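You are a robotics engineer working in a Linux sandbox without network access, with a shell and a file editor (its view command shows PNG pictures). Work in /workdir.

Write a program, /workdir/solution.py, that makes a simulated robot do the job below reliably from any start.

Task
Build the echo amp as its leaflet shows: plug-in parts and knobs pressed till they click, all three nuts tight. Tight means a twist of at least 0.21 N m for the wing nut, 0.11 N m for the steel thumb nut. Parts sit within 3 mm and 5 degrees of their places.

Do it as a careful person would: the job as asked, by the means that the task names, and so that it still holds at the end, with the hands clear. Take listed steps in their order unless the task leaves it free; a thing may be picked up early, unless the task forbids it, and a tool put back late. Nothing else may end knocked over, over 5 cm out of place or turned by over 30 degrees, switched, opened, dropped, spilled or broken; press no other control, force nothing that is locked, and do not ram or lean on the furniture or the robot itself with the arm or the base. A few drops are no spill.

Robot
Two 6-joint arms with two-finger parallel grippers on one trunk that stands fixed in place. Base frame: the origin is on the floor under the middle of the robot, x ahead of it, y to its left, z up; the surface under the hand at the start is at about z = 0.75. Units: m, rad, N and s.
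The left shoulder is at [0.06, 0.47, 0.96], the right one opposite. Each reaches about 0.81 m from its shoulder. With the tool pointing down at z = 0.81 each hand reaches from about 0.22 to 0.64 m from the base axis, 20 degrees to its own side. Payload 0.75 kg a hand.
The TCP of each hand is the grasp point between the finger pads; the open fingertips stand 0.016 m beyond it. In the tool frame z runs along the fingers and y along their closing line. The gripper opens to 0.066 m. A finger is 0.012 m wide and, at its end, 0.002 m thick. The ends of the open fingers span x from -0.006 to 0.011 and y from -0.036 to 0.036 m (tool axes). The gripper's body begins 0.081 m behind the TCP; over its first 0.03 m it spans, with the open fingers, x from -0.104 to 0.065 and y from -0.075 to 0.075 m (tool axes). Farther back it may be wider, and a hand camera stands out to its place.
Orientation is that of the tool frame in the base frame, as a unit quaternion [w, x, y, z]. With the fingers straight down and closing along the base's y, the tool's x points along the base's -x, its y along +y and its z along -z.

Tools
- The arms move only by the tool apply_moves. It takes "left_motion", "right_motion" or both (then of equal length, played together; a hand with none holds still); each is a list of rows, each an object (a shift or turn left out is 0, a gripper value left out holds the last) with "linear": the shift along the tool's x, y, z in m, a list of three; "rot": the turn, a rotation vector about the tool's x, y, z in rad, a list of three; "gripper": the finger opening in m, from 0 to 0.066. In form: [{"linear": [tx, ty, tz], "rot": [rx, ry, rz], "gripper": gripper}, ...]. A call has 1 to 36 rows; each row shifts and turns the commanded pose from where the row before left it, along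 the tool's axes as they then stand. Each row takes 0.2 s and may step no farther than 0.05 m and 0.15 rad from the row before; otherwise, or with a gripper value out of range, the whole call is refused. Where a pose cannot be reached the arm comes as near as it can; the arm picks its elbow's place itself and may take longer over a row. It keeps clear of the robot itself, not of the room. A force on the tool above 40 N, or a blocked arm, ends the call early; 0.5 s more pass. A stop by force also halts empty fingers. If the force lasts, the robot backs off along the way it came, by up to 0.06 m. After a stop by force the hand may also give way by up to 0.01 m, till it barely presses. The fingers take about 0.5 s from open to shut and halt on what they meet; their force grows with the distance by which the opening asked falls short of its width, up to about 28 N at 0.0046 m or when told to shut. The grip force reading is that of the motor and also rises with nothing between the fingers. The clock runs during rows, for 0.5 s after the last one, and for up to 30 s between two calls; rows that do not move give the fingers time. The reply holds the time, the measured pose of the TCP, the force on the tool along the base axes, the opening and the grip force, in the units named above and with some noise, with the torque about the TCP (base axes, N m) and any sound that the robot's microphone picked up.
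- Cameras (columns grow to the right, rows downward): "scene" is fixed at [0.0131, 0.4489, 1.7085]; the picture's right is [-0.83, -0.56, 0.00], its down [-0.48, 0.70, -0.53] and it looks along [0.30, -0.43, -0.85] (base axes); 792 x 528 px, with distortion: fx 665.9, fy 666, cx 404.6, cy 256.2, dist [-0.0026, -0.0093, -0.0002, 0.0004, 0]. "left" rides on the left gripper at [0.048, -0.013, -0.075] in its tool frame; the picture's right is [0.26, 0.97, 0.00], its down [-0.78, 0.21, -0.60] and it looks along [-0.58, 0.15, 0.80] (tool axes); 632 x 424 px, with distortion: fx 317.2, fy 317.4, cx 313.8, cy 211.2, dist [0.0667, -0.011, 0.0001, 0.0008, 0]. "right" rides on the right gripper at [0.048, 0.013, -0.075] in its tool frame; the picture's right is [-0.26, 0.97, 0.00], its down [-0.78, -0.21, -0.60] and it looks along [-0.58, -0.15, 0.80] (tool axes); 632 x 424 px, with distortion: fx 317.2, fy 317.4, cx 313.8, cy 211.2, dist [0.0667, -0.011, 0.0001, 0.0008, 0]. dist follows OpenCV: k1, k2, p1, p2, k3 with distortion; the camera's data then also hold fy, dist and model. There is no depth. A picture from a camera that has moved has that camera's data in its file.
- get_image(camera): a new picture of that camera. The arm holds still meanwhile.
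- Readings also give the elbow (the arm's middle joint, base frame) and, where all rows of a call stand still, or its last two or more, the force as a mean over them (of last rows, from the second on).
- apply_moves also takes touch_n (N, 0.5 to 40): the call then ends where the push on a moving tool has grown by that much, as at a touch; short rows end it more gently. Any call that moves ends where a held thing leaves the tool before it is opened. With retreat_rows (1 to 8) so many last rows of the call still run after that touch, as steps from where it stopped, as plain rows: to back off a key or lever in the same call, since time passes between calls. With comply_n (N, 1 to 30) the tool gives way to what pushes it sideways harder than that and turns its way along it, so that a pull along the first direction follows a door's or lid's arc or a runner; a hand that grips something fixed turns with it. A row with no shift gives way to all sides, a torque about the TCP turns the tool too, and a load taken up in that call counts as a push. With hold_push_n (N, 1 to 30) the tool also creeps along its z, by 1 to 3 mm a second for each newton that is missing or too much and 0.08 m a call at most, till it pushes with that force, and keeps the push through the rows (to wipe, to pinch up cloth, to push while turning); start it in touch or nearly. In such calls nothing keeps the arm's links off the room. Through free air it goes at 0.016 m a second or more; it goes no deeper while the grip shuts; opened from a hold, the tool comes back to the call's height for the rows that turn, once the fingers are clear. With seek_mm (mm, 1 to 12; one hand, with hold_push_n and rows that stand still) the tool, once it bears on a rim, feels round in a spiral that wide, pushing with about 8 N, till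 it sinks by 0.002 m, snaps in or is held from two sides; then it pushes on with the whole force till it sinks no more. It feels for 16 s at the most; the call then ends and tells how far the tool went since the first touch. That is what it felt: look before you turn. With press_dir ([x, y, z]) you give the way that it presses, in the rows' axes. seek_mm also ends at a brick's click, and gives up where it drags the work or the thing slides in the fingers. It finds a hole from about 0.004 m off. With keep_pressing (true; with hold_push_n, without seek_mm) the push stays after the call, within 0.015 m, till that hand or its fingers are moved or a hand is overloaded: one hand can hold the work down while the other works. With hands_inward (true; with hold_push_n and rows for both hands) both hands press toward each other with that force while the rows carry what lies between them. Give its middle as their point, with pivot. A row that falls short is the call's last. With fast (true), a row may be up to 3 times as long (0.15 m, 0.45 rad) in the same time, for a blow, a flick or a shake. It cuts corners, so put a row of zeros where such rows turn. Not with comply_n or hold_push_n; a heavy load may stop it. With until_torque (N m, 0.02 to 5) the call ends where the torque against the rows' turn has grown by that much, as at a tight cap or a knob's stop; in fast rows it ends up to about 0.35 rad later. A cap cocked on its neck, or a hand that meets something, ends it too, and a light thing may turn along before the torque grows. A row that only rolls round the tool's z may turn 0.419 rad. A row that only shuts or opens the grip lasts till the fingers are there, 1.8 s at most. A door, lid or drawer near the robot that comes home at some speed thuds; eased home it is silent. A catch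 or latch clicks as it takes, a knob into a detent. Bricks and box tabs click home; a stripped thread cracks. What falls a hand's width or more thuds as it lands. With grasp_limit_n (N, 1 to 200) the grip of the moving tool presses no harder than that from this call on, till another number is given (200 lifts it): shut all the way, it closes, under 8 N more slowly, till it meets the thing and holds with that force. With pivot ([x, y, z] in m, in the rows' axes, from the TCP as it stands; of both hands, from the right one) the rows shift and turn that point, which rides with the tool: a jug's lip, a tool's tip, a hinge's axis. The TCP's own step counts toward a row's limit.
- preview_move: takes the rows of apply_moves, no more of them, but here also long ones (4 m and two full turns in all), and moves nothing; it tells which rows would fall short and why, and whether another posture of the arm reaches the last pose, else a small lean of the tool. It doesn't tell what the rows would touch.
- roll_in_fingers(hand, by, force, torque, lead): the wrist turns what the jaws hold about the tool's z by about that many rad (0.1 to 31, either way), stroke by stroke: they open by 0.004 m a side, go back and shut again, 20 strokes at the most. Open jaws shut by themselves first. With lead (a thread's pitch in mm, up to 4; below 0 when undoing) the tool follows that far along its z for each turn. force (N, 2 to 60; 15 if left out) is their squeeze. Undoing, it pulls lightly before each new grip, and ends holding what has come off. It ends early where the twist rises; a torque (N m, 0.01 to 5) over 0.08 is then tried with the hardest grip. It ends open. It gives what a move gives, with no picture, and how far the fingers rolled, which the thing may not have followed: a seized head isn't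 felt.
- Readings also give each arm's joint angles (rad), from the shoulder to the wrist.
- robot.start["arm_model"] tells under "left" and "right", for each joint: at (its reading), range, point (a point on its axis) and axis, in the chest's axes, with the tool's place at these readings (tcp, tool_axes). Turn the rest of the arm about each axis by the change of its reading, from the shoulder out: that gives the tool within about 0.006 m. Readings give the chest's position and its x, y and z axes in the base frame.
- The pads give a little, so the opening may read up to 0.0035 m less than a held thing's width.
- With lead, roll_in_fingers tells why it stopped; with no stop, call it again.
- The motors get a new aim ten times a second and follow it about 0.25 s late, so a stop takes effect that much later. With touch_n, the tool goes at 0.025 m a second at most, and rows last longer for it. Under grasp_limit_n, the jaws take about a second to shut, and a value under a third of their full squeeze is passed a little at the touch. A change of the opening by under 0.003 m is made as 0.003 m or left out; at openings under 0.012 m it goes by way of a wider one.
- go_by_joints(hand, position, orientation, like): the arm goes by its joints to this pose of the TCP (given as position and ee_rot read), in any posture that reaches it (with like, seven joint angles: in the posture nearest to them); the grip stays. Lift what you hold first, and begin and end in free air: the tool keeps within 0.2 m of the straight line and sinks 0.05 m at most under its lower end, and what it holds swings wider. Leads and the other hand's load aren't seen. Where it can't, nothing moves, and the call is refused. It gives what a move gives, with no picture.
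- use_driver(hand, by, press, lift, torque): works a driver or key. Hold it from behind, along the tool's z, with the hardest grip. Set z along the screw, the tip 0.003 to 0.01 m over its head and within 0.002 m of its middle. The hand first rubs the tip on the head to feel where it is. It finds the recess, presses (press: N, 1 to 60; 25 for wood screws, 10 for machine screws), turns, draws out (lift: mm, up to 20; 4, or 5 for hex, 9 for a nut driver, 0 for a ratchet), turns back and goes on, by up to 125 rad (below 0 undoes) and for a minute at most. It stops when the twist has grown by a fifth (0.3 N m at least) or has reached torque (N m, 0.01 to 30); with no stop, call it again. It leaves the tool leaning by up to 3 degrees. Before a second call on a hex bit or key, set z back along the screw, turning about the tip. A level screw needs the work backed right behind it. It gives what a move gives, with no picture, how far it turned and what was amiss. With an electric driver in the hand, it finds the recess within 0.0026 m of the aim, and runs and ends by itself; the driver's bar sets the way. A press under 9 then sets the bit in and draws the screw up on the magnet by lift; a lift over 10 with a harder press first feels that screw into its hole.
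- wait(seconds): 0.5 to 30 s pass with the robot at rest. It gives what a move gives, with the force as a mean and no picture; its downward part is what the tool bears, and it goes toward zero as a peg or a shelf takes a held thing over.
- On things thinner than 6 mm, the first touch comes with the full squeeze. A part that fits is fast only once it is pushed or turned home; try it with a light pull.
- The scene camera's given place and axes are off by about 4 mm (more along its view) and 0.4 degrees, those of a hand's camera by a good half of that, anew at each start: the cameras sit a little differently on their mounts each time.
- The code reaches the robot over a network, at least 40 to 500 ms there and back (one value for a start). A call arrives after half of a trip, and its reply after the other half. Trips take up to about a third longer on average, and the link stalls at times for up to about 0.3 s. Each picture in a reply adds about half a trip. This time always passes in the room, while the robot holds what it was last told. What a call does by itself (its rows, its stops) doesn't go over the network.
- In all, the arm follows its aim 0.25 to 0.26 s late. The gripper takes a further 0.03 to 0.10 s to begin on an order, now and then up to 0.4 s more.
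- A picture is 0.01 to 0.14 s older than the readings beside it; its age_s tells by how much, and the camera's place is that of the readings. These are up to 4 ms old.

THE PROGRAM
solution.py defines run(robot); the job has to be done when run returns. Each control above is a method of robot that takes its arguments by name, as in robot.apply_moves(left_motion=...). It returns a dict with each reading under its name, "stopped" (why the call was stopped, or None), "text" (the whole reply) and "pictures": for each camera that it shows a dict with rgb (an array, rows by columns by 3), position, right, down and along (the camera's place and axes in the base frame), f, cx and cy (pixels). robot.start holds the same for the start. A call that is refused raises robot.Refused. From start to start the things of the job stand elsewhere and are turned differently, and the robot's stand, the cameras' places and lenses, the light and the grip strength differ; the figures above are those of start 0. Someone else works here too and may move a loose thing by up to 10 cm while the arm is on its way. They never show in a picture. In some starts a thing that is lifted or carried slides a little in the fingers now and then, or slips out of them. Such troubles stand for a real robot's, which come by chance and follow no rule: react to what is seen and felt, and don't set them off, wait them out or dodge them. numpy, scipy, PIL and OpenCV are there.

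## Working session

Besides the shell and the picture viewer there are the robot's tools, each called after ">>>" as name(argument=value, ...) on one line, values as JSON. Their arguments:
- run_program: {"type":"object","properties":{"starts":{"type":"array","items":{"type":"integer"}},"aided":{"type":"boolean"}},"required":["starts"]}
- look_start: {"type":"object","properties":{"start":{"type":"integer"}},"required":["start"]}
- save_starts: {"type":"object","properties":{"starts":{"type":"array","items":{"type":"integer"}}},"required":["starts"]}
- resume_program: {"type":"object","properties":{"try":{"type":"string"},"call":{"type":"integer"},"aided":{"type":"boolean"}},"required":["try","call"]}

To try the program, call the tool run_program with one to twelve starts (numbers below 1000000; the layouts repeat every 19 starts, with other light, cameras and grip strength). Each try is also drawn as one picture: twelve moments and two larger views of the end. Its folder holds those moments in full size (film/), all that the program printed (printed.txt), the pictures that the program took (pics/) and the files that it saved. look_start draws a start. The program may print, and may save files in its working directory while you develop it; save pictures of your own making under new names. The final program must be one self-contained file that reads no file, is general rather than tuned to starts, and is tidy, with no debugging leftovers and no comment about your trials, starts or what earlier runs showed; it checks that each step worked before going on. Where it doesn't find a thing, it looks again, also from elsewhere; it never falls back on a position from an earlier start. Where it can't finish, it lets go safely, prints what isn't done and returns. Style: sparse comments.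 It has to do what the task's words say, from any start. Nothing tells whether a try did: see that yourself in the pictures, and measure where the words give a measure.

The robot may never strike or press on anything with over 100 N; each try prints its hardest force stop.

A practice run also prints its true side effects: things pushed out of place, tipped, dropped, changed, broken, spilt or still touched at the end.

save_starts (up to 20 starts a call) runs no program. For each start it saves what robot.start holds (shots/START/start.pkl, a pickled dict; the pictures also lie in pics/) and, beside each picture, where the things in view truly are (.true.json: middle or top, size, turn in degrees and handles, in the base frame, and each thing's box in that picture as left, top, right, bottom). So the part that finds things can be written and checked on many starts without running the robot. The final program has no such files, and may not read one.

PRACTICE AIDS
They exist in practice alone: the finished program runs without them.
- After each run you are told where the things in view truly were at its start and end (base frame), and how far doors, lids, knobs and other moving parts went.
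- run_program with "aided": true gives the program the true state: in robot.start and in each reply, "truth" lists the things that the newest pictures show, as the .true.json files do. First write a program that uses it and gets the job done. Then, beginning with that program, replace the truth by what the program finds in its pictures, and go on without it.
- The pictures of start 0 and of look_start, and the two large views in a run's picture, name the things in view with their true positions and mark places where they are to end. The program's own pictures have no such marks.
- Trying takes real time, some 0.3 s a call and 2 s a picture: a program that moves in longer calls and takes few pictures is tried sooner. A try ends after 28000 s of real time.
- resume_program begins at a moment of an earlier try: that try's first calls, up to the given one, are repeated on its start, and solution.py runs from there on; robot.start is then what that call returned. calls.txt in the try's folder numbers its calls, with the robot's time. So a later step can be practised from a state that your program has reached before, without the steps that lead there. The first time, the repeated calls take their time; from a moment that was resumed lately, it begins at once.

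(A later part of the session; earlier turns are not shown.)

```bash
cd /workdir/dev; cat src/p1_geom.py src/p2_parts.py
```

```text
"""Builds the echo amp. Lengths are in mm, angles in rad, poses are 4 x 4 matrices."""
import itertools
from collections import namedtuple
from contextlib import suppress
from operator import itemgetter

import cv2
import numpy as np
from scipy.linalg import block_diag
from scipy.spatial import ConvexHull
from scipy.spatial.transform import Rotation

DEG = np.pi / 180
X, Y, Z = 0, 1, 2
UP = np.array([0.0, 0.0, 1.0])
TABLE_Z, TABLE_EDGE = 750.0, 265.0
HANDS = ("left", "right")
first = itemgetter(0)


class Failed(Exception):
    """A step did not work out."""


class Stopped(Failed):
    """The robot ended a move early."""


class Overloaded(Stopped):
    """The robot ended a move at its force limit."""


# ---------------------------------------------------------------- geometry

def norm(v):
    return np.sqrt((np.asarray(v, float) ** 2).sum(-1))


def unit(v):
    v = np.asarray(v, float)
    return v / np.maximum(norm(v), 1e-12)[..., None]


def wrap(angle, period=2 * np.pi):
    return (angle + period / 2) % period - period / 2


def turn(vector):
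    return cv2.Rodrigues(np.asarray(vector, float))[0]


def turn_vector(R):
    return Rotation.from_matrix(R).as_rotvec()


def about(axis, angle):
    angle = np.asarray(angle, float)
    i, j = (axis + 1) % 3, (axis + 2) % 3
    R = np.zeros(angle.shape + (3, 3))
    R[..., axis, axis] = 1
    R[..., i, i] = R[..., j, j] = np.cos(angle)
    R[..., j, i], R[..., i, j] = np.sin(angle), -np.sin(angle)
    return R


def skew(v):
    return np.array([[0, -v[2], v[1]], [v[2], 0, -v[0]], [-v[1], v[0], 0]])


def pose(p=(0, 0, 0), R=np.eye(3)):
    T = np.zeros(np.broadcast_shapes(np.shape(p)[:-1], np.shape(R)[:-2]) + (4, 4))
    T[..., :3, :3], T[..., :3, 3], T[..., 3, 3] = R, p, 1
    return T


def spin(angle):
    return pose(R=about(Z, angle))


def inverse(T):
    return pose(-T[:3, :3].T @ T[:3, 3], T[:3, :3].T)


def apply(T, points):
    return np.asarray(points, float) @ T[:3, :3].T + T[:3, 3]


def placed(poses, points):
    """The points as each of the poses puts them."""
    return points @ np.swapaxes(poses[:, :3, :3], 1, 2) + poses[:, None, :3, 3]


def shifted(T, shift):
    return pose(T[..., :3, 3] + shift, T[..., :3, :3])


def raised(T, height):
    return shifted(T, height * UP)


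def nudged(T, twist):
    """T shifted by twist[:3] and turned about its own origin by twist[3:], both in outer axes."""
    return pose(T[:3, 3] + twist[:3], turn(twist[3:]) @ T[:3, :3])


def twist_between(A, B):
    return np.r_[B[:3, 3] - A[:3, 3], turn_vector(B[:3, :3] @ A[:3, :3].T)]


def lever(origin, point):
    """Maps a twist about origin to the same twist about point."""
    A = np.eye(6)
    A[:3, 3:] = -skew(np.asarray(point) - origin)
    return A


def spread(shift, angle):
    """Covariance of a twist from deviations in mm and degrees."""
    return np.diag(np.r_[np.ones(3) * shift, np.ones(3) * angle * DEG] ** 2)


def yaw_of(T):
    return np.arctan2(T[1, 0], T[0, 0])


def tilt_of(T):
    return np.arccos(np.clip(T[..., 2, 2], -1, 1))


class Shape:
    """A body made of convex solids, with sample points on its edges."""

    PLANES = 8

    def __init__(self, step):
        self.step = step
        self.solids, self.hulls, self.edges, self.drums = [], [], [], []

    def count(self, length):
        return max(1, int(round(length / self.step)))

    def line(self, a, b):
        a, b = np.array(a, float), np.array(b, float)
        n = self.count(norm(b - a))
        share = (np.arange(n)[:, None] + 0.7) / (n + 0.4)
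        self.edges.append(np.c_[a + share * (b - a), np.tile(unit(b - a), (n, 1))])

    def circle(self, x, y, z, r):
        a = np.linspace(0, 2 * np.pi, max(10, self.count(2 * np.pi * r)), endpoint=False)
        c, s = np.cos(a), np.sin(a)
        self.edges.append(np.c_[x + r * c, y + r * s, z + 0 * a, -s, c, 0 * a])

    def add(self, planes, corners, colour, drum=(0, 0, 1e4, 0)):
        planes = np.array(planes, float)
        planes = planes[np.arange(self.PLANES) % len(planes)]
        corners = np.array(corners, float)
        self.solids.append((planes, drum, colour, corners.min(0), corners.max(0)))
        self.hulls.append(corners)

    def box(self, x, y, width, depth, z0, z1, colour, edges=True):
        low, high = (x - width / 2, y - depth / 2, z0), (x + width / 2, y + depth / 2, z1)
        planes = np.r_[np.c_[np.eye(3), high], -np.c_[np.eye(3), low]]
        corners = np.array(list(itertools.product(*zip(low, high))))
        self.add(planes, corners, colour)
        for i, bit in itertools.product(range(8), (1, 2, 4)):
            if edges and not i & bit and (z1 - z0 > 0.5 or i & 1):
                self.line(corners[i], corners[i | bit])

    def drum(self, x, y, r, z0, z1, colour, bore=0, rims=(0, 1), sides=True):
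        corners = [(x + r * np.cos(a), y + r * np.sin(a), z) for a in np.arange(12) * np.pi / 6 for z in (z0, z1)]
        self.add([(0, 0, 1, z1), (0, 0, -1, -z0)], corners, colour, (x, y, r, bore))
        for end in rims:
            self.circle(x, y, (z0, z1)[end], r)
        if bore:
            self.circle(x, y, z1, bore)
        if sides:
            n = self.count(z1 - z0)
            self.drums += [(x, y, z0 + (k + 0.7) / (n + 0.4) * (z1 - z0), r) for k in range(n)]

    def spot(self, x, y, r, z, colour):
        self.drum(x, y, r, z, z + 0.02, colour, rims=(1,), sides=False)

    def frame(self, x, y, width, depth, wall, z0, z1, colour):
        for s in (-1, 1):
            self.box(x + s * (width - wall) / 2, y, wall, depth, z0, z1, colour, False)
            self.box(x, y + s * (depth - wall) / 2, width, wall, z0, z1, colour, False)
        for inset, z in itertools.product((0, wall), (z0, z1)):
            ring = [(x + i * (width / 2 - inset), y + j * (depth / 2 - inset), z)
                    for i, j in ((-1, -1), (1, -1), (1, 1), (-1, 1))]
            for k in range(4):
                self.line(ring[k - 1], ring[k])
                if z == z0 and not inset:
                    self.line(ring[k], (*ring[k][:2], z1))

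    def wedge(self, corners, colour):
        planes = np.unique(ConvexHull(corners).equations.round(6), axis=0)
        self.add(planes * (1, 1, 1, -1), corners, colour)

    def done(self):
        planes, drums, colours, low, high = (np.array(a, float) for a in zip(*self.solids))
        self.planes, self.tubes, self.colours = planes, drums, colours
        self.centres, self.radii = (low + high) / 2, norm(high - low) / 2
        largest = ((high - low) * np.roll(high - low, 1, 1)).sum(1).argmax()
        self.colour, self.heart = colours[largest], self.centres[largest]
        self.low, self.high = low.min(0), high.max(0)
        self.middle, self.radius = (self.low + self.high) / 2, norm(self.high - self.low) / 2
        self.edges = np.vstack(self.edges) if self.edges else np.zeros((0, 6))
        self.points = self.edges[::len(self.edges) // 150 + 1, :3]
        self.drums = np.array(self.drums, float).reshape(-1, 4)
        return self

    def footprint(self, margin=0.0, count=2):
        """Points round the rectangle that the upright body stands in."""
        xs, ys = (np.linspace(self.low[k] - margin, self.high[k] + margin, count) for k in (X, Y))
        return np.array([(x, y, 0) for x in xs for y in ys if x in xs[[0, -1]] or y in ys[[0, -1]]])

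    def outline(self, eye):
        """Edge points and their tangents, with the drums' silhouettes as seen from eye."""
        rows = [self.edges]
        to_eye = eye[:2] - self.drums[:, :2]
        bearing = np.arctan2(to_eye[:, 1], to_eye[:, 0])
        half = np.arccos(np.minimum(self.drums[:, 3] / np.maximum(norm(to_eye), 1e-6), 1))
        for a in (bearing - half, bearing + half):
            points = self.drums[:, :3] + self.drums[:, 3:] * np.c_[np.cos(a), np.sin(a), 0 * a]
            rows.append(np.c_[points, np.tile(UP, (len(a), 1))])
        rows = np.vstack(rows)
        return rows[:, :3], rows[:, 3:]

    def cast(self, eye, rays):
        """First hits of unit rays: which rays, how far, on which solid, with which normal."""
        offset = self.centres - eye
        along = rays @ offset.T
        i, j = np.nonzero((offset ** 2).sum(1) - along ** 2 < self.radii ** 2)
        d, planes, rows = rays[i], self.planes[j], np.arange(len(i))
        rate = np.einsum("pkc,pc->pk", planes[..., :3], d) + 1e-12
        t = (self.planes[..., 3] - self.planes[..., :3] @ eye)[j] / rate
        entries = np.where(rate < 0, t, -np.inf)
        face = entries.argmax(1)
        enter, leave = entries[rows, face], np.where(rate > 0, t, np.inf).min(1)
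        normal = planes[rows, face, :3]
        start, flat = eye[:2] - self.tubes[j, :2], d[:, :2]
        a, b = (flat ** 2).sum(1) + 1e-12, (start * flat).sum(1)
        base = b * b - a * (start ** 2).sum(1)
        outer, inner = (np.sqrt(np.maximum(base + a * self.tubes[j, k] ** 2, 0)) for k in (2, 3))
        on_side = (-b - outer) / a > enter
        enter, leave = np.maximum(enter, (-b - outer) / a), np.minimum(leave, (-b + outer) / a)
        in_bore = np.abs(enter * a + b) < inner
        enter = np.where(in_bore, (-b + inner) / a, enter)
        radial = unit(np.c_[start + enter[:, None] * flat, 0 * a])
        normal = np.where(in_bore[:, None], -radial, np.where(on_side[:, None], radial, normal))
        hit = np.nonzero((enter < leave) & (enter > 0))[0]
        hit = hit[np.lexsort((enter[hit], i[hit]))]
        hit = hit[np.diff(i[hit], prepend=-1) > 0]
        return i[hit], enter[hit], j[hit], normal[hit]


# ---------------------------------------------------------------- the kit

# Colours are red, green, blue and the finish: 1 mirrors its surroundings, -1 is rounded and shows no creases.
BENCH = (215, 202, 172, 0)
BLACK = (45, 44, 44, 0)
SLATE = (66, 66, 70, 0)
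WHITE = (235, 230, 222, 0)
STEEL = (175, 175, 172, 1)
PLATE = (150, 155, 160, 1)
SILVER = (190, 192, 190, 1)
BORE = (75, 70, 55, 0)
BRASS = (190, 140, 45, 0)
COPPER = (190, 95, 35, -1)
GREEN = (52, 105, 67, 0)
POT = (55, 125, 92, 0)
BLUE = (60, 110, 210, 0)
NAVY = (52, 66, 125, 0)
RED = (205, 60, 52, 0)
BROWN = (185, 125, 60, 0)
ORANGE = (250, 160, 60, 0)
YELLOW = (225, 200, 50, 0)

POST = (-62, 30)
STUDS = [(-88, -16), (88, -16)]
SHAFTS = [(x, -46) for x in (-57, -19, 19, 57)]
SOCKETS = {"sink": (2, 18, 44.6, 18.6, BLACK), "relay": (41, 14, 19.6, 23.5, BLACK),
           "blue": (-12, -10, 11.5, 30.5, BLUE), "red": (14, -10, 11.5, 30.5, RED),
           "fuse": (39, -10, 23.6, 9.7, WHITE)}
CAP_SOCKETS = [(-40, 13), (-40, -11)]


def chassis_shape():
    s = Shape(3.0)
    s.box(0, 0, 207, 138.6, 6.6, 7, PLATE)
    s.frame(0, 0, 200, 132, 2.4, 7, 13.1, PLATE)
    s.step = 1.5
    for i, j in itertools.product((-1, 0, 1), (-1, 1)):
        s.drum(34 + 53 * i, 30 + 22 * j, 4, 7, 17.1, WHITE)
    for i in (-1, 1):
        s.drum(34 + 53 * i, 8, 1.85, 17.1, 21.5, WHITE, rims=())
        s.drum(71 * i, -40, 1.85, 30, 34, WHITE, rims=())
    for i in (-1, 0, 1):
        s.box(71 * i, -46, 7.9, 23.9, 7, 30, WHITE)
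    for x, y in STUDS:
        s.drum(x, y, 3.8, 7, 59.6, BRASS)
        s.drum(x, y, 2.45, 59.6, 72, STEEL, rims=())
    s.drum(*POST, 8.05, 7, 25, BLACK, rims=(0,))
    s.drum(*POST, 4.5, 25, 31, BLACK, rims=(), sides=False)
    s.drum(*POST, 2.85, 31, 53, STEEL, rims=())
    return s.done()


def main_shape():
    s = Shape(2.0)
    s.box(0, 0, 116, 55.8, 0, 1.6, GREEN)
    for i in (-1, 1):
        s.spot(53 * i, -22, 2.2, 1.6, SILVER)
    for x, y in CAP_SOCKETS:
        s.drum(x, y, 10.55, 1.6, 6.25, BLACK, bore=8.25)
    for x, y, width, depth, colour in SOCKETS.values():
        s.frame(x, y, width, depth, 1.95, 1.6, 6.25, colour)
    return s.done()


def tone_shape():
    s = Shape(2.0)
    s.box(0, 0, 152, 26, 0, 1.6, BROWN)
    for i in (-1, 1):
        s.spot(71 * i, 6, 2.25, 1.6, SILVER)
    for x, _ in SHAFTS:
        s.box(x, 0, 13.5, 13.5, 1.6, 11.4, POT)
        s.drum(x, 0, 3, 11.4, 45, STEEL)
    s.box(0, 9.4, 14, 5, 1.6, 7.6, WHITE)
    return s.done()


def hood_shape():
    s = Shape(2.0)
    s.box(0, 0, 205, 137.2, 0, 54, NAVY)
    s.step = 1.5
    for x, y in SHAFTS:
        s.spot(x, y, 4.7, 54, (12, 12, 14, 1))
    for x, y in STUDS:
        s.spot(x, y, 3.55, 54, (12, 12, 14, 1))
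    for i in (-1, 1):
        s.drum(42 * i, 6, 4.6, 54, 76, STEEL, rims=(0,))
    s.box(0, 6, 84, 9.2, 79.5, 88.5, STEEL, False)
    return s.done()


def ring_shape():
    s = Shape(2.0)
    s.drum(0, 0, 28, 7, 18, YELLOW)
    s.drum(0, 0, 27.9, 7.1, 21, COPPER, rims=(), sides=False)
    s.drum(0, 0, 27.1, 2.6, 24.2, COPPER, rims=(1,), sides=False)
    s.drum(0, 0, 21, 0, 26, COPPER, rims=(), sides=False)
    return s.done()


def disc_shape():
    s = Shape(1.5)
    s.drum(0, 0, 23, 0, 2, STEEL, rims=(1,), sides=False)
    s.drum(0, 0, 8, 2, 8.7, STEEL)
    s.spot(0, 0, 3.45, 8.7, BORE)
    return s.done()


def wing_shape():
    s = Shape(1.2)
    s.drum(0, 0, 6.5, 0, 9, STEEL)
    s.spot(0, 0, 3.2, 9, BORE)
    for i in (-1, 1):
        s.box(11 * i, 0, 10, 2.4, 3, 13, STEEL)
    return s.done()


def nut_shape():
    s = Shape(1.2)
    s.drum(0, 0, 6.95, 0, 10, STEEL)
    s.spot(0, 0, 2.8, 10, BORE)
    return s.done()


def knob_shape():
    s = Shape(1.2)
    s.drum(0, 0, 9.5, 0, 14.8, BLACK)
    s.drum(0, 0, 8.6, 14.8, 16, BLACK, rims=(), sides=False)
    s.spot(0, 0, 7.55, 16, SILVER)
    return s.done()


def cap_shape():
    s = Shape(1.2)
    s.drum(0, 0, 7.9, 0.4, 25.3, NAVY)
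    s.drum(0, 0, 6.9, 0, 25.95, NAVY, rims=(), sides=False)
    s.spot(0, 0, 6.0, 26, SILVER)
    return s.done()


def relay_shape():
    s = Shape(1.2)
    s.box(0, 0, 15, 18.8, 0, 16.8, ORANGE)
    return s.done()


def fuse_shape():
    s = Shape(1.2)
    s.box(0, 0, 18.8, 4.8, 0, 17, YELLOW)
    for i in (-1, 1):
        s.box(5 * i, 0, 3.2, 1.7, 17, 17.05, SILVER)
    return s.done()


def sink_shape():
    s = Shape(2.0)
    s.box(0, 0, 40, 2.9, 0, 32, STEEL)
    for x in np.linspace(-19.4, 19.4, 9):
        s.box(x, 0, 1.26, 14, 0, 32, STEEL)
    return s.done()


def module_shape(colour, chip):
    s = Shape(1.2)
    s.box(0, 0, 7.2, 25.4, 0, 7.7, BLACK)
    s.box(0, 0, 1.6, 26, 7.7, 30.5, colour)
    s.box(0, 0, 5.4, 12, 15, 26, chip)
    return s.done()


def rack_shape():
    s = Shape(2.0)
    s.box(0, 0, 46, 46, -4, 0, SLATE)
    s.frame(0, 0, 15, 34, 3, 0, 4, SLATE)
    return s.done()


# A finger's cross sections from its tip back: z, x from and to, and its inner and outer face.
FINGER = [(16, -1.3, 7.5, 0, 2), (-15, -12.5, 15, 3, 15.1), (-45, -26, 29, 3, 27), (-78, -26, 29, 0, 30)]


def finger_shape(side, margin):
    s = Shape(1.5)
    rings = [[(x, side * u, z + margin) for x in (x0 - margin, x1 + margin) for u in (inner, outer + margin)]
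             for z, x0, x1, inner, outer in FINGER]
    for near, far in zip(rings, rings[1:]):
        s.wedge(near + far, BLACK)
    for k in (0, 3):
        s.line(rings[0][k], rings[1][k])
    s.line(rings[0][0], rings[0][2])
    return s.done()


TIP = 16.0
PINCH = np.array([3.0, 0.0, 11.0])
DOWN = np.diag([-1.0, 1.0, -1.0])
YAWS = spin(np.arange(24) * np.pi / 12)
MAKESHIFT = 5.0
LEANS = (0, 8, -8, 16, -16, 24, -24, 32, -32, 40, -40, 48, -48)


Pinch = namedtuple("Pinch", "point heading width fine cant slack floor", defaults=(0, 0, 9, None))
Grip = namedtuple("Grip", "T width fine slack")


class Kind:
    """A sort of part. The perch is the height of its stand; the badge holds silver points of its top, and plain points."""

    def __init__(self, name, shape, turns, pinches, lies=False, weight=0.0, ahead=3.0, perch=0.0, badge=None):
        self.name, self.shape, self.weight, self.perch, self.badge = name, shape, weight, perch, badge
        self.turns = spin(np.arange(turns) * 2 * np.pi / turns)
        self.rests = [np.eye(4)] + ([pose((0, 0, shape.high[Y]), about(X, np.pi / 2))] if lies else [])
        self.poses = np.concatenate([YAWS[:24 // turns]] + [YAWS @ rest for rest in self.rests[1:]])
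        self.poses = shifted(self.poses, self.poses[:, :3, :3] @ shape.middle * (-1, -1, 0))
        self.flip, self.grips = pose(shape.high * UP, about(X, np.pi)), []

        def add(rest, pinch, flips=(0, 180), leans=LEANS):
            for flip, lean in itertools.product(flips, leans):
                R = about(Z, (pinch.heading + flip - 90) * DEG) @ DOWN @ about(X, pinch.cant * DEG) @ about(Y, lean * DEG)
                T = pose(apply(rest, pinch.point) - R @ (ahead, 0, PINCH[Z]), R)
                T = raised(T, max((pinch.floor or 0.8 - perch) - apply(T, [(-2, 0, TIP), (8, 0, TIP)])[:, Z].min(), 0))
                self.grips.append(Grip(inverse(rest) @ T, pinch.width, pinch.fine, pinch.slack))

        for pinch in pinches:
            add(self.rests[0], pinch, (0, 180)[:1 + turns % 2], LEANS[:9 if lies else None])
        for rest in self.rests[1:]:
            width, _, length = shape.high - shape.low
            add(rest, pinches[0])
            for pinch in pinches:
                add(self.flip, pinch._replace(point=apply(self.flip, pinch.point)), (0,), LEANS[:5])
            add(rest, Pinch(shape.middle, 90, length, 1), leans=LEANS[:1 if turns > 2 else None])
            for side in (-1, 1):
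                add(rest, Pinch(shape.middle, side * np.arctan2(length, width) / DEG, np.hypot(width, length), MAKESHIFT))
        self.tools, self.widths, self.fines, _ = (np.array(column) for column in zip(*self.grips))

    def resting(self, T):
        """The nearest pose in which the part rests."""
        rest = spin(yaw_of(T)) @ max(self.rests, key=lambda rest: rest[Z, :3] @ T[Z, :3])
        return shifted(rest, (*(apply(T, self.shape.middle) - apply(rest, self.shape.middle))[:2], TABLE_Z + self.perch))


CHASSIS = Kind("chassis", chassis_shape(), 1, [Pinch((0, -46, 22), 0, 8), Pinch((0, -46, 22), 90, 24, 1.5)])
RING = Kind("ring transformer", ring_shape(), 24, [Pinch((0, 0, 13), 0, 56)], weight=2.0)
DISC = Kind("clamp disc", disc_shape(), 24, [Pinch((0, 0, 7.8), 0, 16)])
WING = Kind("wing nut", wing_shape(), 2, [Pinch((0, 0, 8), 90, 13), Pinch((0, 0, 9), 0, 32, 2)]
            + [Pinch((0, 0, 8), 90 + side * off, width, MAKESHIFT + (off / 30) ** 2)
               for side in (-1, 1) for off, width in ((25, 13), (42, 14), (58, 16))], ahead=1.0)
TONE = Kind("tone board", tone_shape(), 1, [Pinch((x, 0, 9.5), 90, 13.5, slack=5, floor=4.3) for x in (-19, 19)]
            + [Pinch((x, -1.5, 9.5), 0, 13.5, abs(x) / 19, slack=4.5, floor=4.3) for x, _ in SHAFTS], perch=1.0)
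MAIN = Kind("main board", main_shape(), 1, [Pinch((14, 0, 2.5), 90, 56), Pinch((1, -20, 7.9), 0, 37.5, 4, slack=4.5)]
            + [Pinch((14, 0, -0.4), 90, 56, 0.5, cant) for cant in (-8, 8)], perch=11.0)
CAP = Kind("capacitor", cap_shape(), 24, [Pinch((0, 0, 17), 0, 16)], lies=True,
           badge=([(x, y, 26) for x in (-2, 2) for y in (-2, 2)], [(x, 7, z) for x in (-3, 3) for z in (6, 20)]))
RELAY = Kind("relay", relay_shape(), 2, [Pinch((0, 0, 12), 0, 15), Pinch((0, 0, 12), 90, 19)]
             + [Pinch((0, 0, 10), heading, 24, MAKESHIFT) for heading in (-51, 51)])
FUSE = Kind("fuse", fuse_shape(), 2, [Pinch((0, 0, 12), 0, 19), Pinch((0, 0, 12), 90, 5)], lies=True,
            badge=([(x, 0, 17) for x in (-5.6, -4.4, 4.4, 5.6)], [(x, 0, 17) for x in (-1.5, -0.5, 0.5, 1.5)]))
SINK = Kind("heat sink", sink_shape(), 2, [Pinch((0, 0, 21), 0, 40), Pinch((0, 0, 24), 90, 14)], lies=True)
MODULE_PINCHES = [Pinch((0, 0, 22), 0, 5), Pinch((0, 0, 24), 90, 24)]
BLUE_MODULE = Kind("blue module", module_shape(BLUE, BLACK), 2, MODULE_PINCHES, perch=4.0)
RED_MODULE = Kind("red module", module_shape(RED, SILVER), 2, MODULE_PINCHES, perch=4.0)
RACK = rack_shape()
HOOD = Kind("hood", hood_shape(), 1, [Pinch((0, 6, 83), 90, 9)], weight=2.5)
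NUT = Kind("thumb nut", nut_shape(), 24, [Pinch((0, 0, 6.5), 0, 14)], ahead=1.0)
KNOB = Kind("knob", knob_shape(), 24, [Pinch((0, 0, 9), 0, 19)])
# In the order in which they are looked for.
KIT = {HOOD: 1, MAIN: 1, TONE: 1, RING: 1, SINK: 1, DISC: 1, BLUE_MODULE: 1, RED_MODULE: 1, RELAY: 1, CAP: 2, FUSE: 1,
       KNOB: 4, WING: 1, NUT: 2}
```

```bash
cd /workdir/dev; cat src/p3_vision.py src/p4_filter.py
```

```text
# ---------------------------------------------------------------- seeing

# Stresses differences of hue over those of brightness, which shadows make too.
HUES = np.float32(np.eye(3) - 0.67 * np.outer(unit(BENCH[:3]), unit(BENCH[:3])))


def shade(rgb):
    """Two hues and the brightness of colours, as logarithms against the table's."""
    logs = np.log((np.asarray(rgb, np.float32)[..., :3] + 14) / (np.float32(BENCH[:3]) + 14))
    return logs @ np.float32([[1, 0, 1 / 3], [-1, -1, 1 / 3], [0, 1, 1 / 3]])


def strangeness(shades):
    """From 0 for bare table, lit or in shadow, to 1 for anything else."""
    light = np.maximum(shades[..., 2] - 0.15, 0) / 0.08 + np.maximum(-0.55 - shades[..., 2], 0) / 0.2
    return 1 - np.exp(-(((shades[..., 0] / 0.04) ** 2 + (shades[..., 1] / 0.06) ** 2) ** 2 + light ** 2))


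def likeness(shades, colour):
    """How well shades of a picture pass for a colour."""
    colour = np.asarray(colour, np.float32)
    own, mirrors = shade(colour), colour[..., 3] > 0
    hue = np.where(mirrors, 0.16, 0.13 + 0.3 * np.hypot(own[..., 0], own[..., 1]))
    off = shades - own
    light = np.where(mirrors, np.where(off[..., 2] > 0, 0.2, 1.1), 0.65)
    return np.exp(-(off[..., 0] ** 2 + off[..., 1] ** 2) / hue ** 2 - (off[..., 2] / light) ** 2)


def pixel_grid(columns, rows):
    return np.stack(np.meshgrid(columns, rows), -1).astype(np.float32)


class Lens:
    def __init__(self, picture):
        self.focal = np.array([picture["f"], picture.get("fy", picture["f"])], float)
        self.centre = np.array([picture["cx"], picture["cy"]], float)
        self.dist = np.array(picture.get("dist", np.zeros(5)), float)
        self.size = np.array(picture["rgb"].shape[1::-1])

    def bend(self, n):
        k1, k2, p1, p2, k3 = self.dist
        x, y = n[..., 0], n[..., 1]
        r2 = np.minimum(x * x + y * y, 3.0)
        gain = 1 + r2 * (k1 + r2 * (k2 + r2 * k3))
        return np.stack([x * gain + 2 * p1 * x * y + p2 * (r2 + 2 * x * x),
                         y * gain + 2 * p2 * x * y + p1 * (r2 + 2 * y * y)], -1)

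    def project(self, points):
        return self.bend(points[..., :2] / np.maximum(points[..., 2:], 1.0)) * self.focal + self.centre

    def rays(self, pixels):
        target = (np.asarray(pixels, float) - self.centre) / self.focal
        n = target
        for _ in range(4):
            n = n + target - self.bend(n)
        return unit(np.concatenate([n, np.ones_like(n[..., :1])], -1))

    def inside(self, pixels, margin=2):
        return ((pixels > margin) & (pixels < self.size - 1 - margin)).all(-1)


def sample(image, pixels):
    pixels = np.asarray(pixels, np.float32)
    return cv2.remap(image, pixels[..., 0], pixels[..., 1], cv2.INTER_LINEAR, borderMode=cv2.BORDER_CONSTANT)


class Fit:
    """A pose found in a picture, with what the picture alone tells about it."""

    def __init__(self, T, info=None, pull=None, share=0.0, count=0):
        self.T, self.share, self.count = T, share, count
        self.info = np.zeros((6, 6)) if info is None else info
        self.pull = np.zeros(6) if pull is None else pull


class View:
    """A picture, the pose of its camera and the bodies (shape, pose) of the hand that took it."""

    def __init__(self, picture, camera, own=(), gain=(1, 1, 1)):
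        self.lens, self.camera, self.own = Lens(picture), camera, list(own)
        self.rgb = np.ascontiguousarray(picture["rgb"], np.uint8)
        self.gain = self.balance(np.float32(gain))
        self.slopes = [cv2.Scharr(self.rgb, cv2.CV_16S, dx, 1 - dx) for dx in (1, 0)]

    def balance(self, gain):
        """The gains that give the table its known colour."""
        pixels = pixel_grid(*(np.arange(4, size, 8) for size in self.lens.size))
        x, y, _ = self.on_level(pixels, TABLE_Z).T
        colours = self.rgb[4::8, 4::8][((x > TABLE_EDGE) & (x < 560) & (y > -540) & (y < 430)).T]
        for tolerance in (0.14, 0.06, 0.03):
            shades = shade(colours * gain)
            bare = (norm(shades[:, :2]) < tolerance) & (shades[:, 2] > -0.6)
            if bare.sum() > 200:
                gain = gain * np.float32(BENCH[:3] / np.median(colours[bare] * gain, axis=0))
        return gain

    def shades(self, pixels):
        return shade(sample(self.rgb, pixels) * self.gain)

    def project(self, points):
        return self.lens.project(apply(inverse(self.camera), points))

    def rays(self, pixels):
        return self.lens.rays(pixels) @ self.camera[:3, :3].T

    def on_level(self, pixels, z):
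        rays, eye = self.rays(pixels), self.camera[:3, 3]
        return eye + rays * (z - eye[2]) / np.minimum(rays[..., 2:], -1e-3)

    def shows(self, point, radius=0.0):
        local = apply(inverse(self.camera), point)
        return local[Z] > 20 and self.lens.inside(self.lens.project(local), -radius * self.lens.focal[0] / local[Z])

    def hand_bodies(self):
        return [(shape, self.camera @ T) for shape, T in self.own]

    def cover(self, bodies):
        """Marks the pixels that these bodies or the hand cover."""
        mask = np.zeros(self.lens.size[::-1], np.uint8)
        for shape, T in list(bodies) + self.hand_bodies():
            for hull in shape.hulls if self.shows(apply(T, shape.middle), 1.7 * shape.radius) else ():
                cv2.fillConvexPoly(mask, cv2.convexHull(self.project(apply(T, hull)).round().astype(np.int32)), 1)
        return mask

    def render(self, rays, bodies):
        """Along each ray: the distance, the index of the body (-1 for the table) and its colour."""
        eye = self.camera[:3, 3]
        depth, index = np.full(len(rays), 1e5), np.full(len(rays), -1)
        colour = np.tile(np.array(BENCH, float), (len(rays), 1))
        for k, (shape, T) in enumerate(bodies):
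            offset = apply(T, shape.middle) - eye
            near = np.nonzero(offset @ offset - (rays @ offset) ** 2 < shape.radius ** 2)[0]
            if len(near):
                i, t, solid, normal = shape.cast(apply(inverse(T), eye), rays[near] @ T[:3, :3])
                front = t < depth[near[i]]
                i = near[i[front]]
                depth[i], index[i], colour[i] = t[front], k, shape.colours[solid[front]]
                colour[i, :3] *= np.where(colour[i, 3] < 0, 0.9, 0.76 + 0.24 * normal[front] @ T[2, :3])[:, None]
        return depth, index, colour

    def normals(self, points, tangents):
        pixels = self.project(points)
        step = self.project(points + 0.1 * tangents) - pixels
        return pixels, unit(step[:, ::-1] * (1, -1)), 10 * norm(step)

    def edges(self, shape, T, others, most=700):
        """The shape's visible edge points with the step in colour that is expected across them."""
        eye = self.camera[:3, 3]
        local, tangents = shape.outline(apply(inverse(T), eye))
        points = apply(T, local)
        pixels, normals, scale = self.normals(points, tangents @ T[:3, :3].T)
        lot = np.arange(len(points)) * 0.6180339887 % 1
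        ahead = (points - eye) @ self.camera[:3, 2] > 20
        keep = np.nonzero(ahead & self.lens.inside(pixels) & (lot < scale * shape.step / 2.5))[0]
        bodies = [(shape, T)] + list(others) + self.hand_bodies()
        depth = self.render(unit(points[keep] - eye), bodies)[0]
        keep = keep[depth > norm(points[keep] - eye) - 0.6]
        keep = keep[np.argsort(lot[keep])[:most]]
        sides = pixels[keep] + normals[keep] * np.array([1.0, -1.0])[:, None, None]
        depth, index, colour = self.render(self.rays(sides.reshape(-1, 2)), bodies)
        depth, index, colour = depth.reshape(2, -1), index.reshape(2, -1), colour.reshape(2, -1, 4)
        step = colour[0, :, :3] - colour[1, :, :3]
        floor = (index < 0).any(0) & (self.on_level(pixels[keep], TABLE_Z)[:, X] < TABLE_EDGE)
        vague = floor | (colour[..., 3].max(0) > 0) | ((index > len(others)).any(0) & (norm(step) < 110))
        hidden = ((index > 0) & (depth < norm(points[keep] - eye) - 2)).any(0)
        good = (norm(step) > 8) & ~hidden
        sure = np.where(vague | (norm(step) < 45), 0, norm(step) / (norm(step @ HUES) ** 2 + 1))[:, None] * (step @ HUES)
        self.kept = keep[good]
        return local[keep[good]], tangents[keep[good]], sure[good]

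    def response(self, pixels, normals, sure):
        """Strength of the expected edge at pixels (edges by places by 2)."""
        slope = sum(sample(s, pixels) * n[:, None, None] for s, n in zip(self.slopes, normals.T.astype(np.float32)))
        slope *= self.gain / 32
        hues = slope @ HUES
        size, hue_size = (np.sqrt(np.einsum("npc,npc->np", s, s)) for s in (slope, hues))
        signed = np.einsum("npc,nc->np", hues, sure.astype(np.float32))
        return np.where(sure.any(1)[:, None], np.maximum(1.4 * signed - 0.4 * hue_size * norm(sure)[:, None], 0), size)

    def best_shift(self, pixels, normals, sure, reach):
        """The shift in the picture, within reach pixels, under which the edges match best."""
        pick = np.arange(0, len(pixels), max(1, len(pixels) // 110))
        pixels, normals, sure = pixels[pick], normals[pick], sure[pick]
        steps = np.arange(-reach, reach + 0.1, 1.5 if reach < 25 else 2.0)
        shifts = np.stack(np.meshgrid(steps, steps), -1).reshape(-1, 2)
        shifts = shifts[norm(shifts) <= reach]
        spots = pixels[:, None] + shifts
        strength = self.response(spots, normals, sure)
        across = self.response(spots, normals[:, ::-1] * (1, -1), 0 * sure)
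        strength = np.maximum(strength - 0.6 * across, 0)
        score = (strength / (strength + 8)).mean(0) * (1 - 0.1 * (norm(shifts) / reach) ** 2)
        return shifts[score.argmax()], score.max()

    def jacobian(self, points, origin):
        """How pixels move under a twist about origin."""
        local = apply(inverse(self.camera), points)
        n = local[:, :2] / local[:, 2:]
        axes = self.camera[:3, :3].T
        scale = self.lens.focal * (1 + 2 * self.lens.dist[0] * (n ** 2).sum(1, keepdims=True)) / local[:, 2:]
        by_shift = (axes[:2] - n[..., None] * axes[2]) * scale[..., None]
        return np.concatenate([by_shift, np.cross((points - origin)[:, None], by_shift)], 2)

    def track(self, shape, prior, cov, others=(), reach=0, start=None):
        """Fits the shape's edges to the picture; cov is the covariance of a twist away from prior."""
        T = prior if start is None else start
        stiffness = np.linalg.inv(cov + spread(0.01, 0.005))
        fit = Fit(T)
        for radius in ([0] if reach else []) + ([8.0] if reach > 12 and shape.radius > 50 else []) + [4.0, 2.5, 1.6]:
            if radius != 1.6:
                local, tangents, sure = self.edges(shape, T, others, 700 if radius == 2.5 else 300)
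            if len(local) < 8:
                return Fit(T)
            points = apply(T, local)
            pixels, normals, _ = self.normals(points, tangents @ T[:3, :3].T)
            J = self.jacobian(points, T[:3, 3])
            away = twist_between(prior, T)
            if not radius:
                shift, _ = self.best_shift(pixels, normals, sure, reach)
                J = J.reshape(-1, 6) / np.sqrt(len(local))
                want = np.tile(shift, len(local)) / np.sqrt(len(local))
                T = nudged(T, np.linalg.solve(J.T @ J + stiffness, J.T @ want - stiffness @ away))
                continue
            J = np.einsum("nc,ncj->nj", normals, J)
            offsets = np.arange(-radius - 0.5, radius + 0.6, 0.5)
            strength = self.response(pixels[:, None] + offsets[:, None] * normals[:, None], normals, sure)
            left, mid, right = strength[:, :-2], strength[:, 1:-1], strength[:, 2:]
            peaks = np.where((mid >= left) & (mid > right), mid / (mid + 8), 0)
            places = offsets[1:-1] + 0.25 * (right - left) / np.maximum(2 * mid - left - right, 1e-3)
            twist, rows = np.zeros(6), np.arange(len(local))
            for width in np.linspace(radius, 0.35 * radius, 5):
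                miss = places - (J @ twist)[:, None]
                merit = peaks ** 2 / (1 + (miss / width) ** 2) ** 2
                best = merit.argmax(1)
                weight, found = 2 * merit[rows, best], np.where(peaks[rows, best] > 0, places[rows, best], 0)
                info, pull = J.T @ (J * weight[:, None]), J.T @ (weight * found)
                twist = np.linalg.solve(info + stiffness, pull - stiffness @ away)
            T = nudged(T, twist)
            matched = (np.abs(found - J @ twist) < 1.0) & (peaks[rows, best] > 0.3)
            share = np.average(matched, weights=np.where(sure.any(1), 1, 0.4))
            fit = Fit(T, info, pull - info @ twist, share, int(matched.sum()))
            fit.debug = (self.kept, pixels + normals * found[:, None], normals, weight, matched)
        return fit


# ---------------------------------------------------------------- knowing where things are

class Filter:
    """One Kalman filter over the errors of the arms and the poses of all things."""

    def __init__(self):
        self.cov, self.frames = np.zeros((0, 0)), []

    def add(self, frame, cov):
        start = len(self.cov)
        self.cov = block_diag(self.cov, cov)
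        self.frames.append(frame)
        return slice(start, len(self.cov))

    def doubt(self, H):
        return H @ self.cov @ H.T

    def update(self, H, info, pull):
        """Takes in a measurement of H @ state, given as information matrix and vector."""
        cross = self.cov @ H.T
        gain = cross @ np.linalg.inv(np.eye(len(H)) + info @ H @ cross)
        self.cov = self.cov - gain @ info @ cross.T
        self.cov = (self.cov + self.cov.T) / 2
        step = gain @ pull
        for frame in self.frames:
            frame.correct(step[frame.slot])

    def remap(self, slot, rows, noise):
        """The state in slot becomes rows @ state, plus noise."""
        F = np.eye(len(self.cov))
        F[slot] = rows
        self.cov = F @ self.cov @ F.T
        self.cov[slot, slot] += noise


class Frame:
    """A pose that rides on a parent frame, or stands in the room."""

    def __init__(self, kalman, parent, local, cov):
        self.kalman, self.parent, self.local = kalman, parent, local
        self.slot = kalman.add(self, cov)

    @property
    def T(self):
        return self.parent.T @ self.local if self.parent else self.local

    @property
    def place(self):
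        return self.T[:3, 3]

    def axes(self):
        return np.kron(np.eye(2), self.parent.T[:3, :3] if self.parent else np.eye(3))

    def jacobian(self):
        J = np.zeros((6, len(self.kalman.cov)))
        if self.parent:
            J = lever(self.parent.place, self.place) @ self.parent.jacobian()
        J[:, self.slot] += self.axes()
        return J

    def against(self, other, point=None):
        """How the state moves this frame as seen from the other: a twist about point, in room axes."""
        point = self.place if point is None else point
        J = lever(self.place, point) @ self.jacobian()
        return J - lever(other.place, point) @ other.jacobian() if other else J

    def correct(self, step):
        self.local = nudged(self.local, step)

    def attach(self, parent):
        rows, T = self.against(parent), self.T
        self.parent, self.local = parent, inverse(parent.T) @ T if parent else T
        self.kalman.remap(self.slot, self.axes().T @ rows, 0)

    def reset(self, parent, local, cov):
        self.parent, self.local = parent, local
        self.kalman.remap(self.slot, 0, cov)

    def loosen(self, cov):
        """Adds doubt, given in room axes."""
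        self.kalman.cov[self.slot, self.slot] += self.axes().T @ cov @ self.axes()
```

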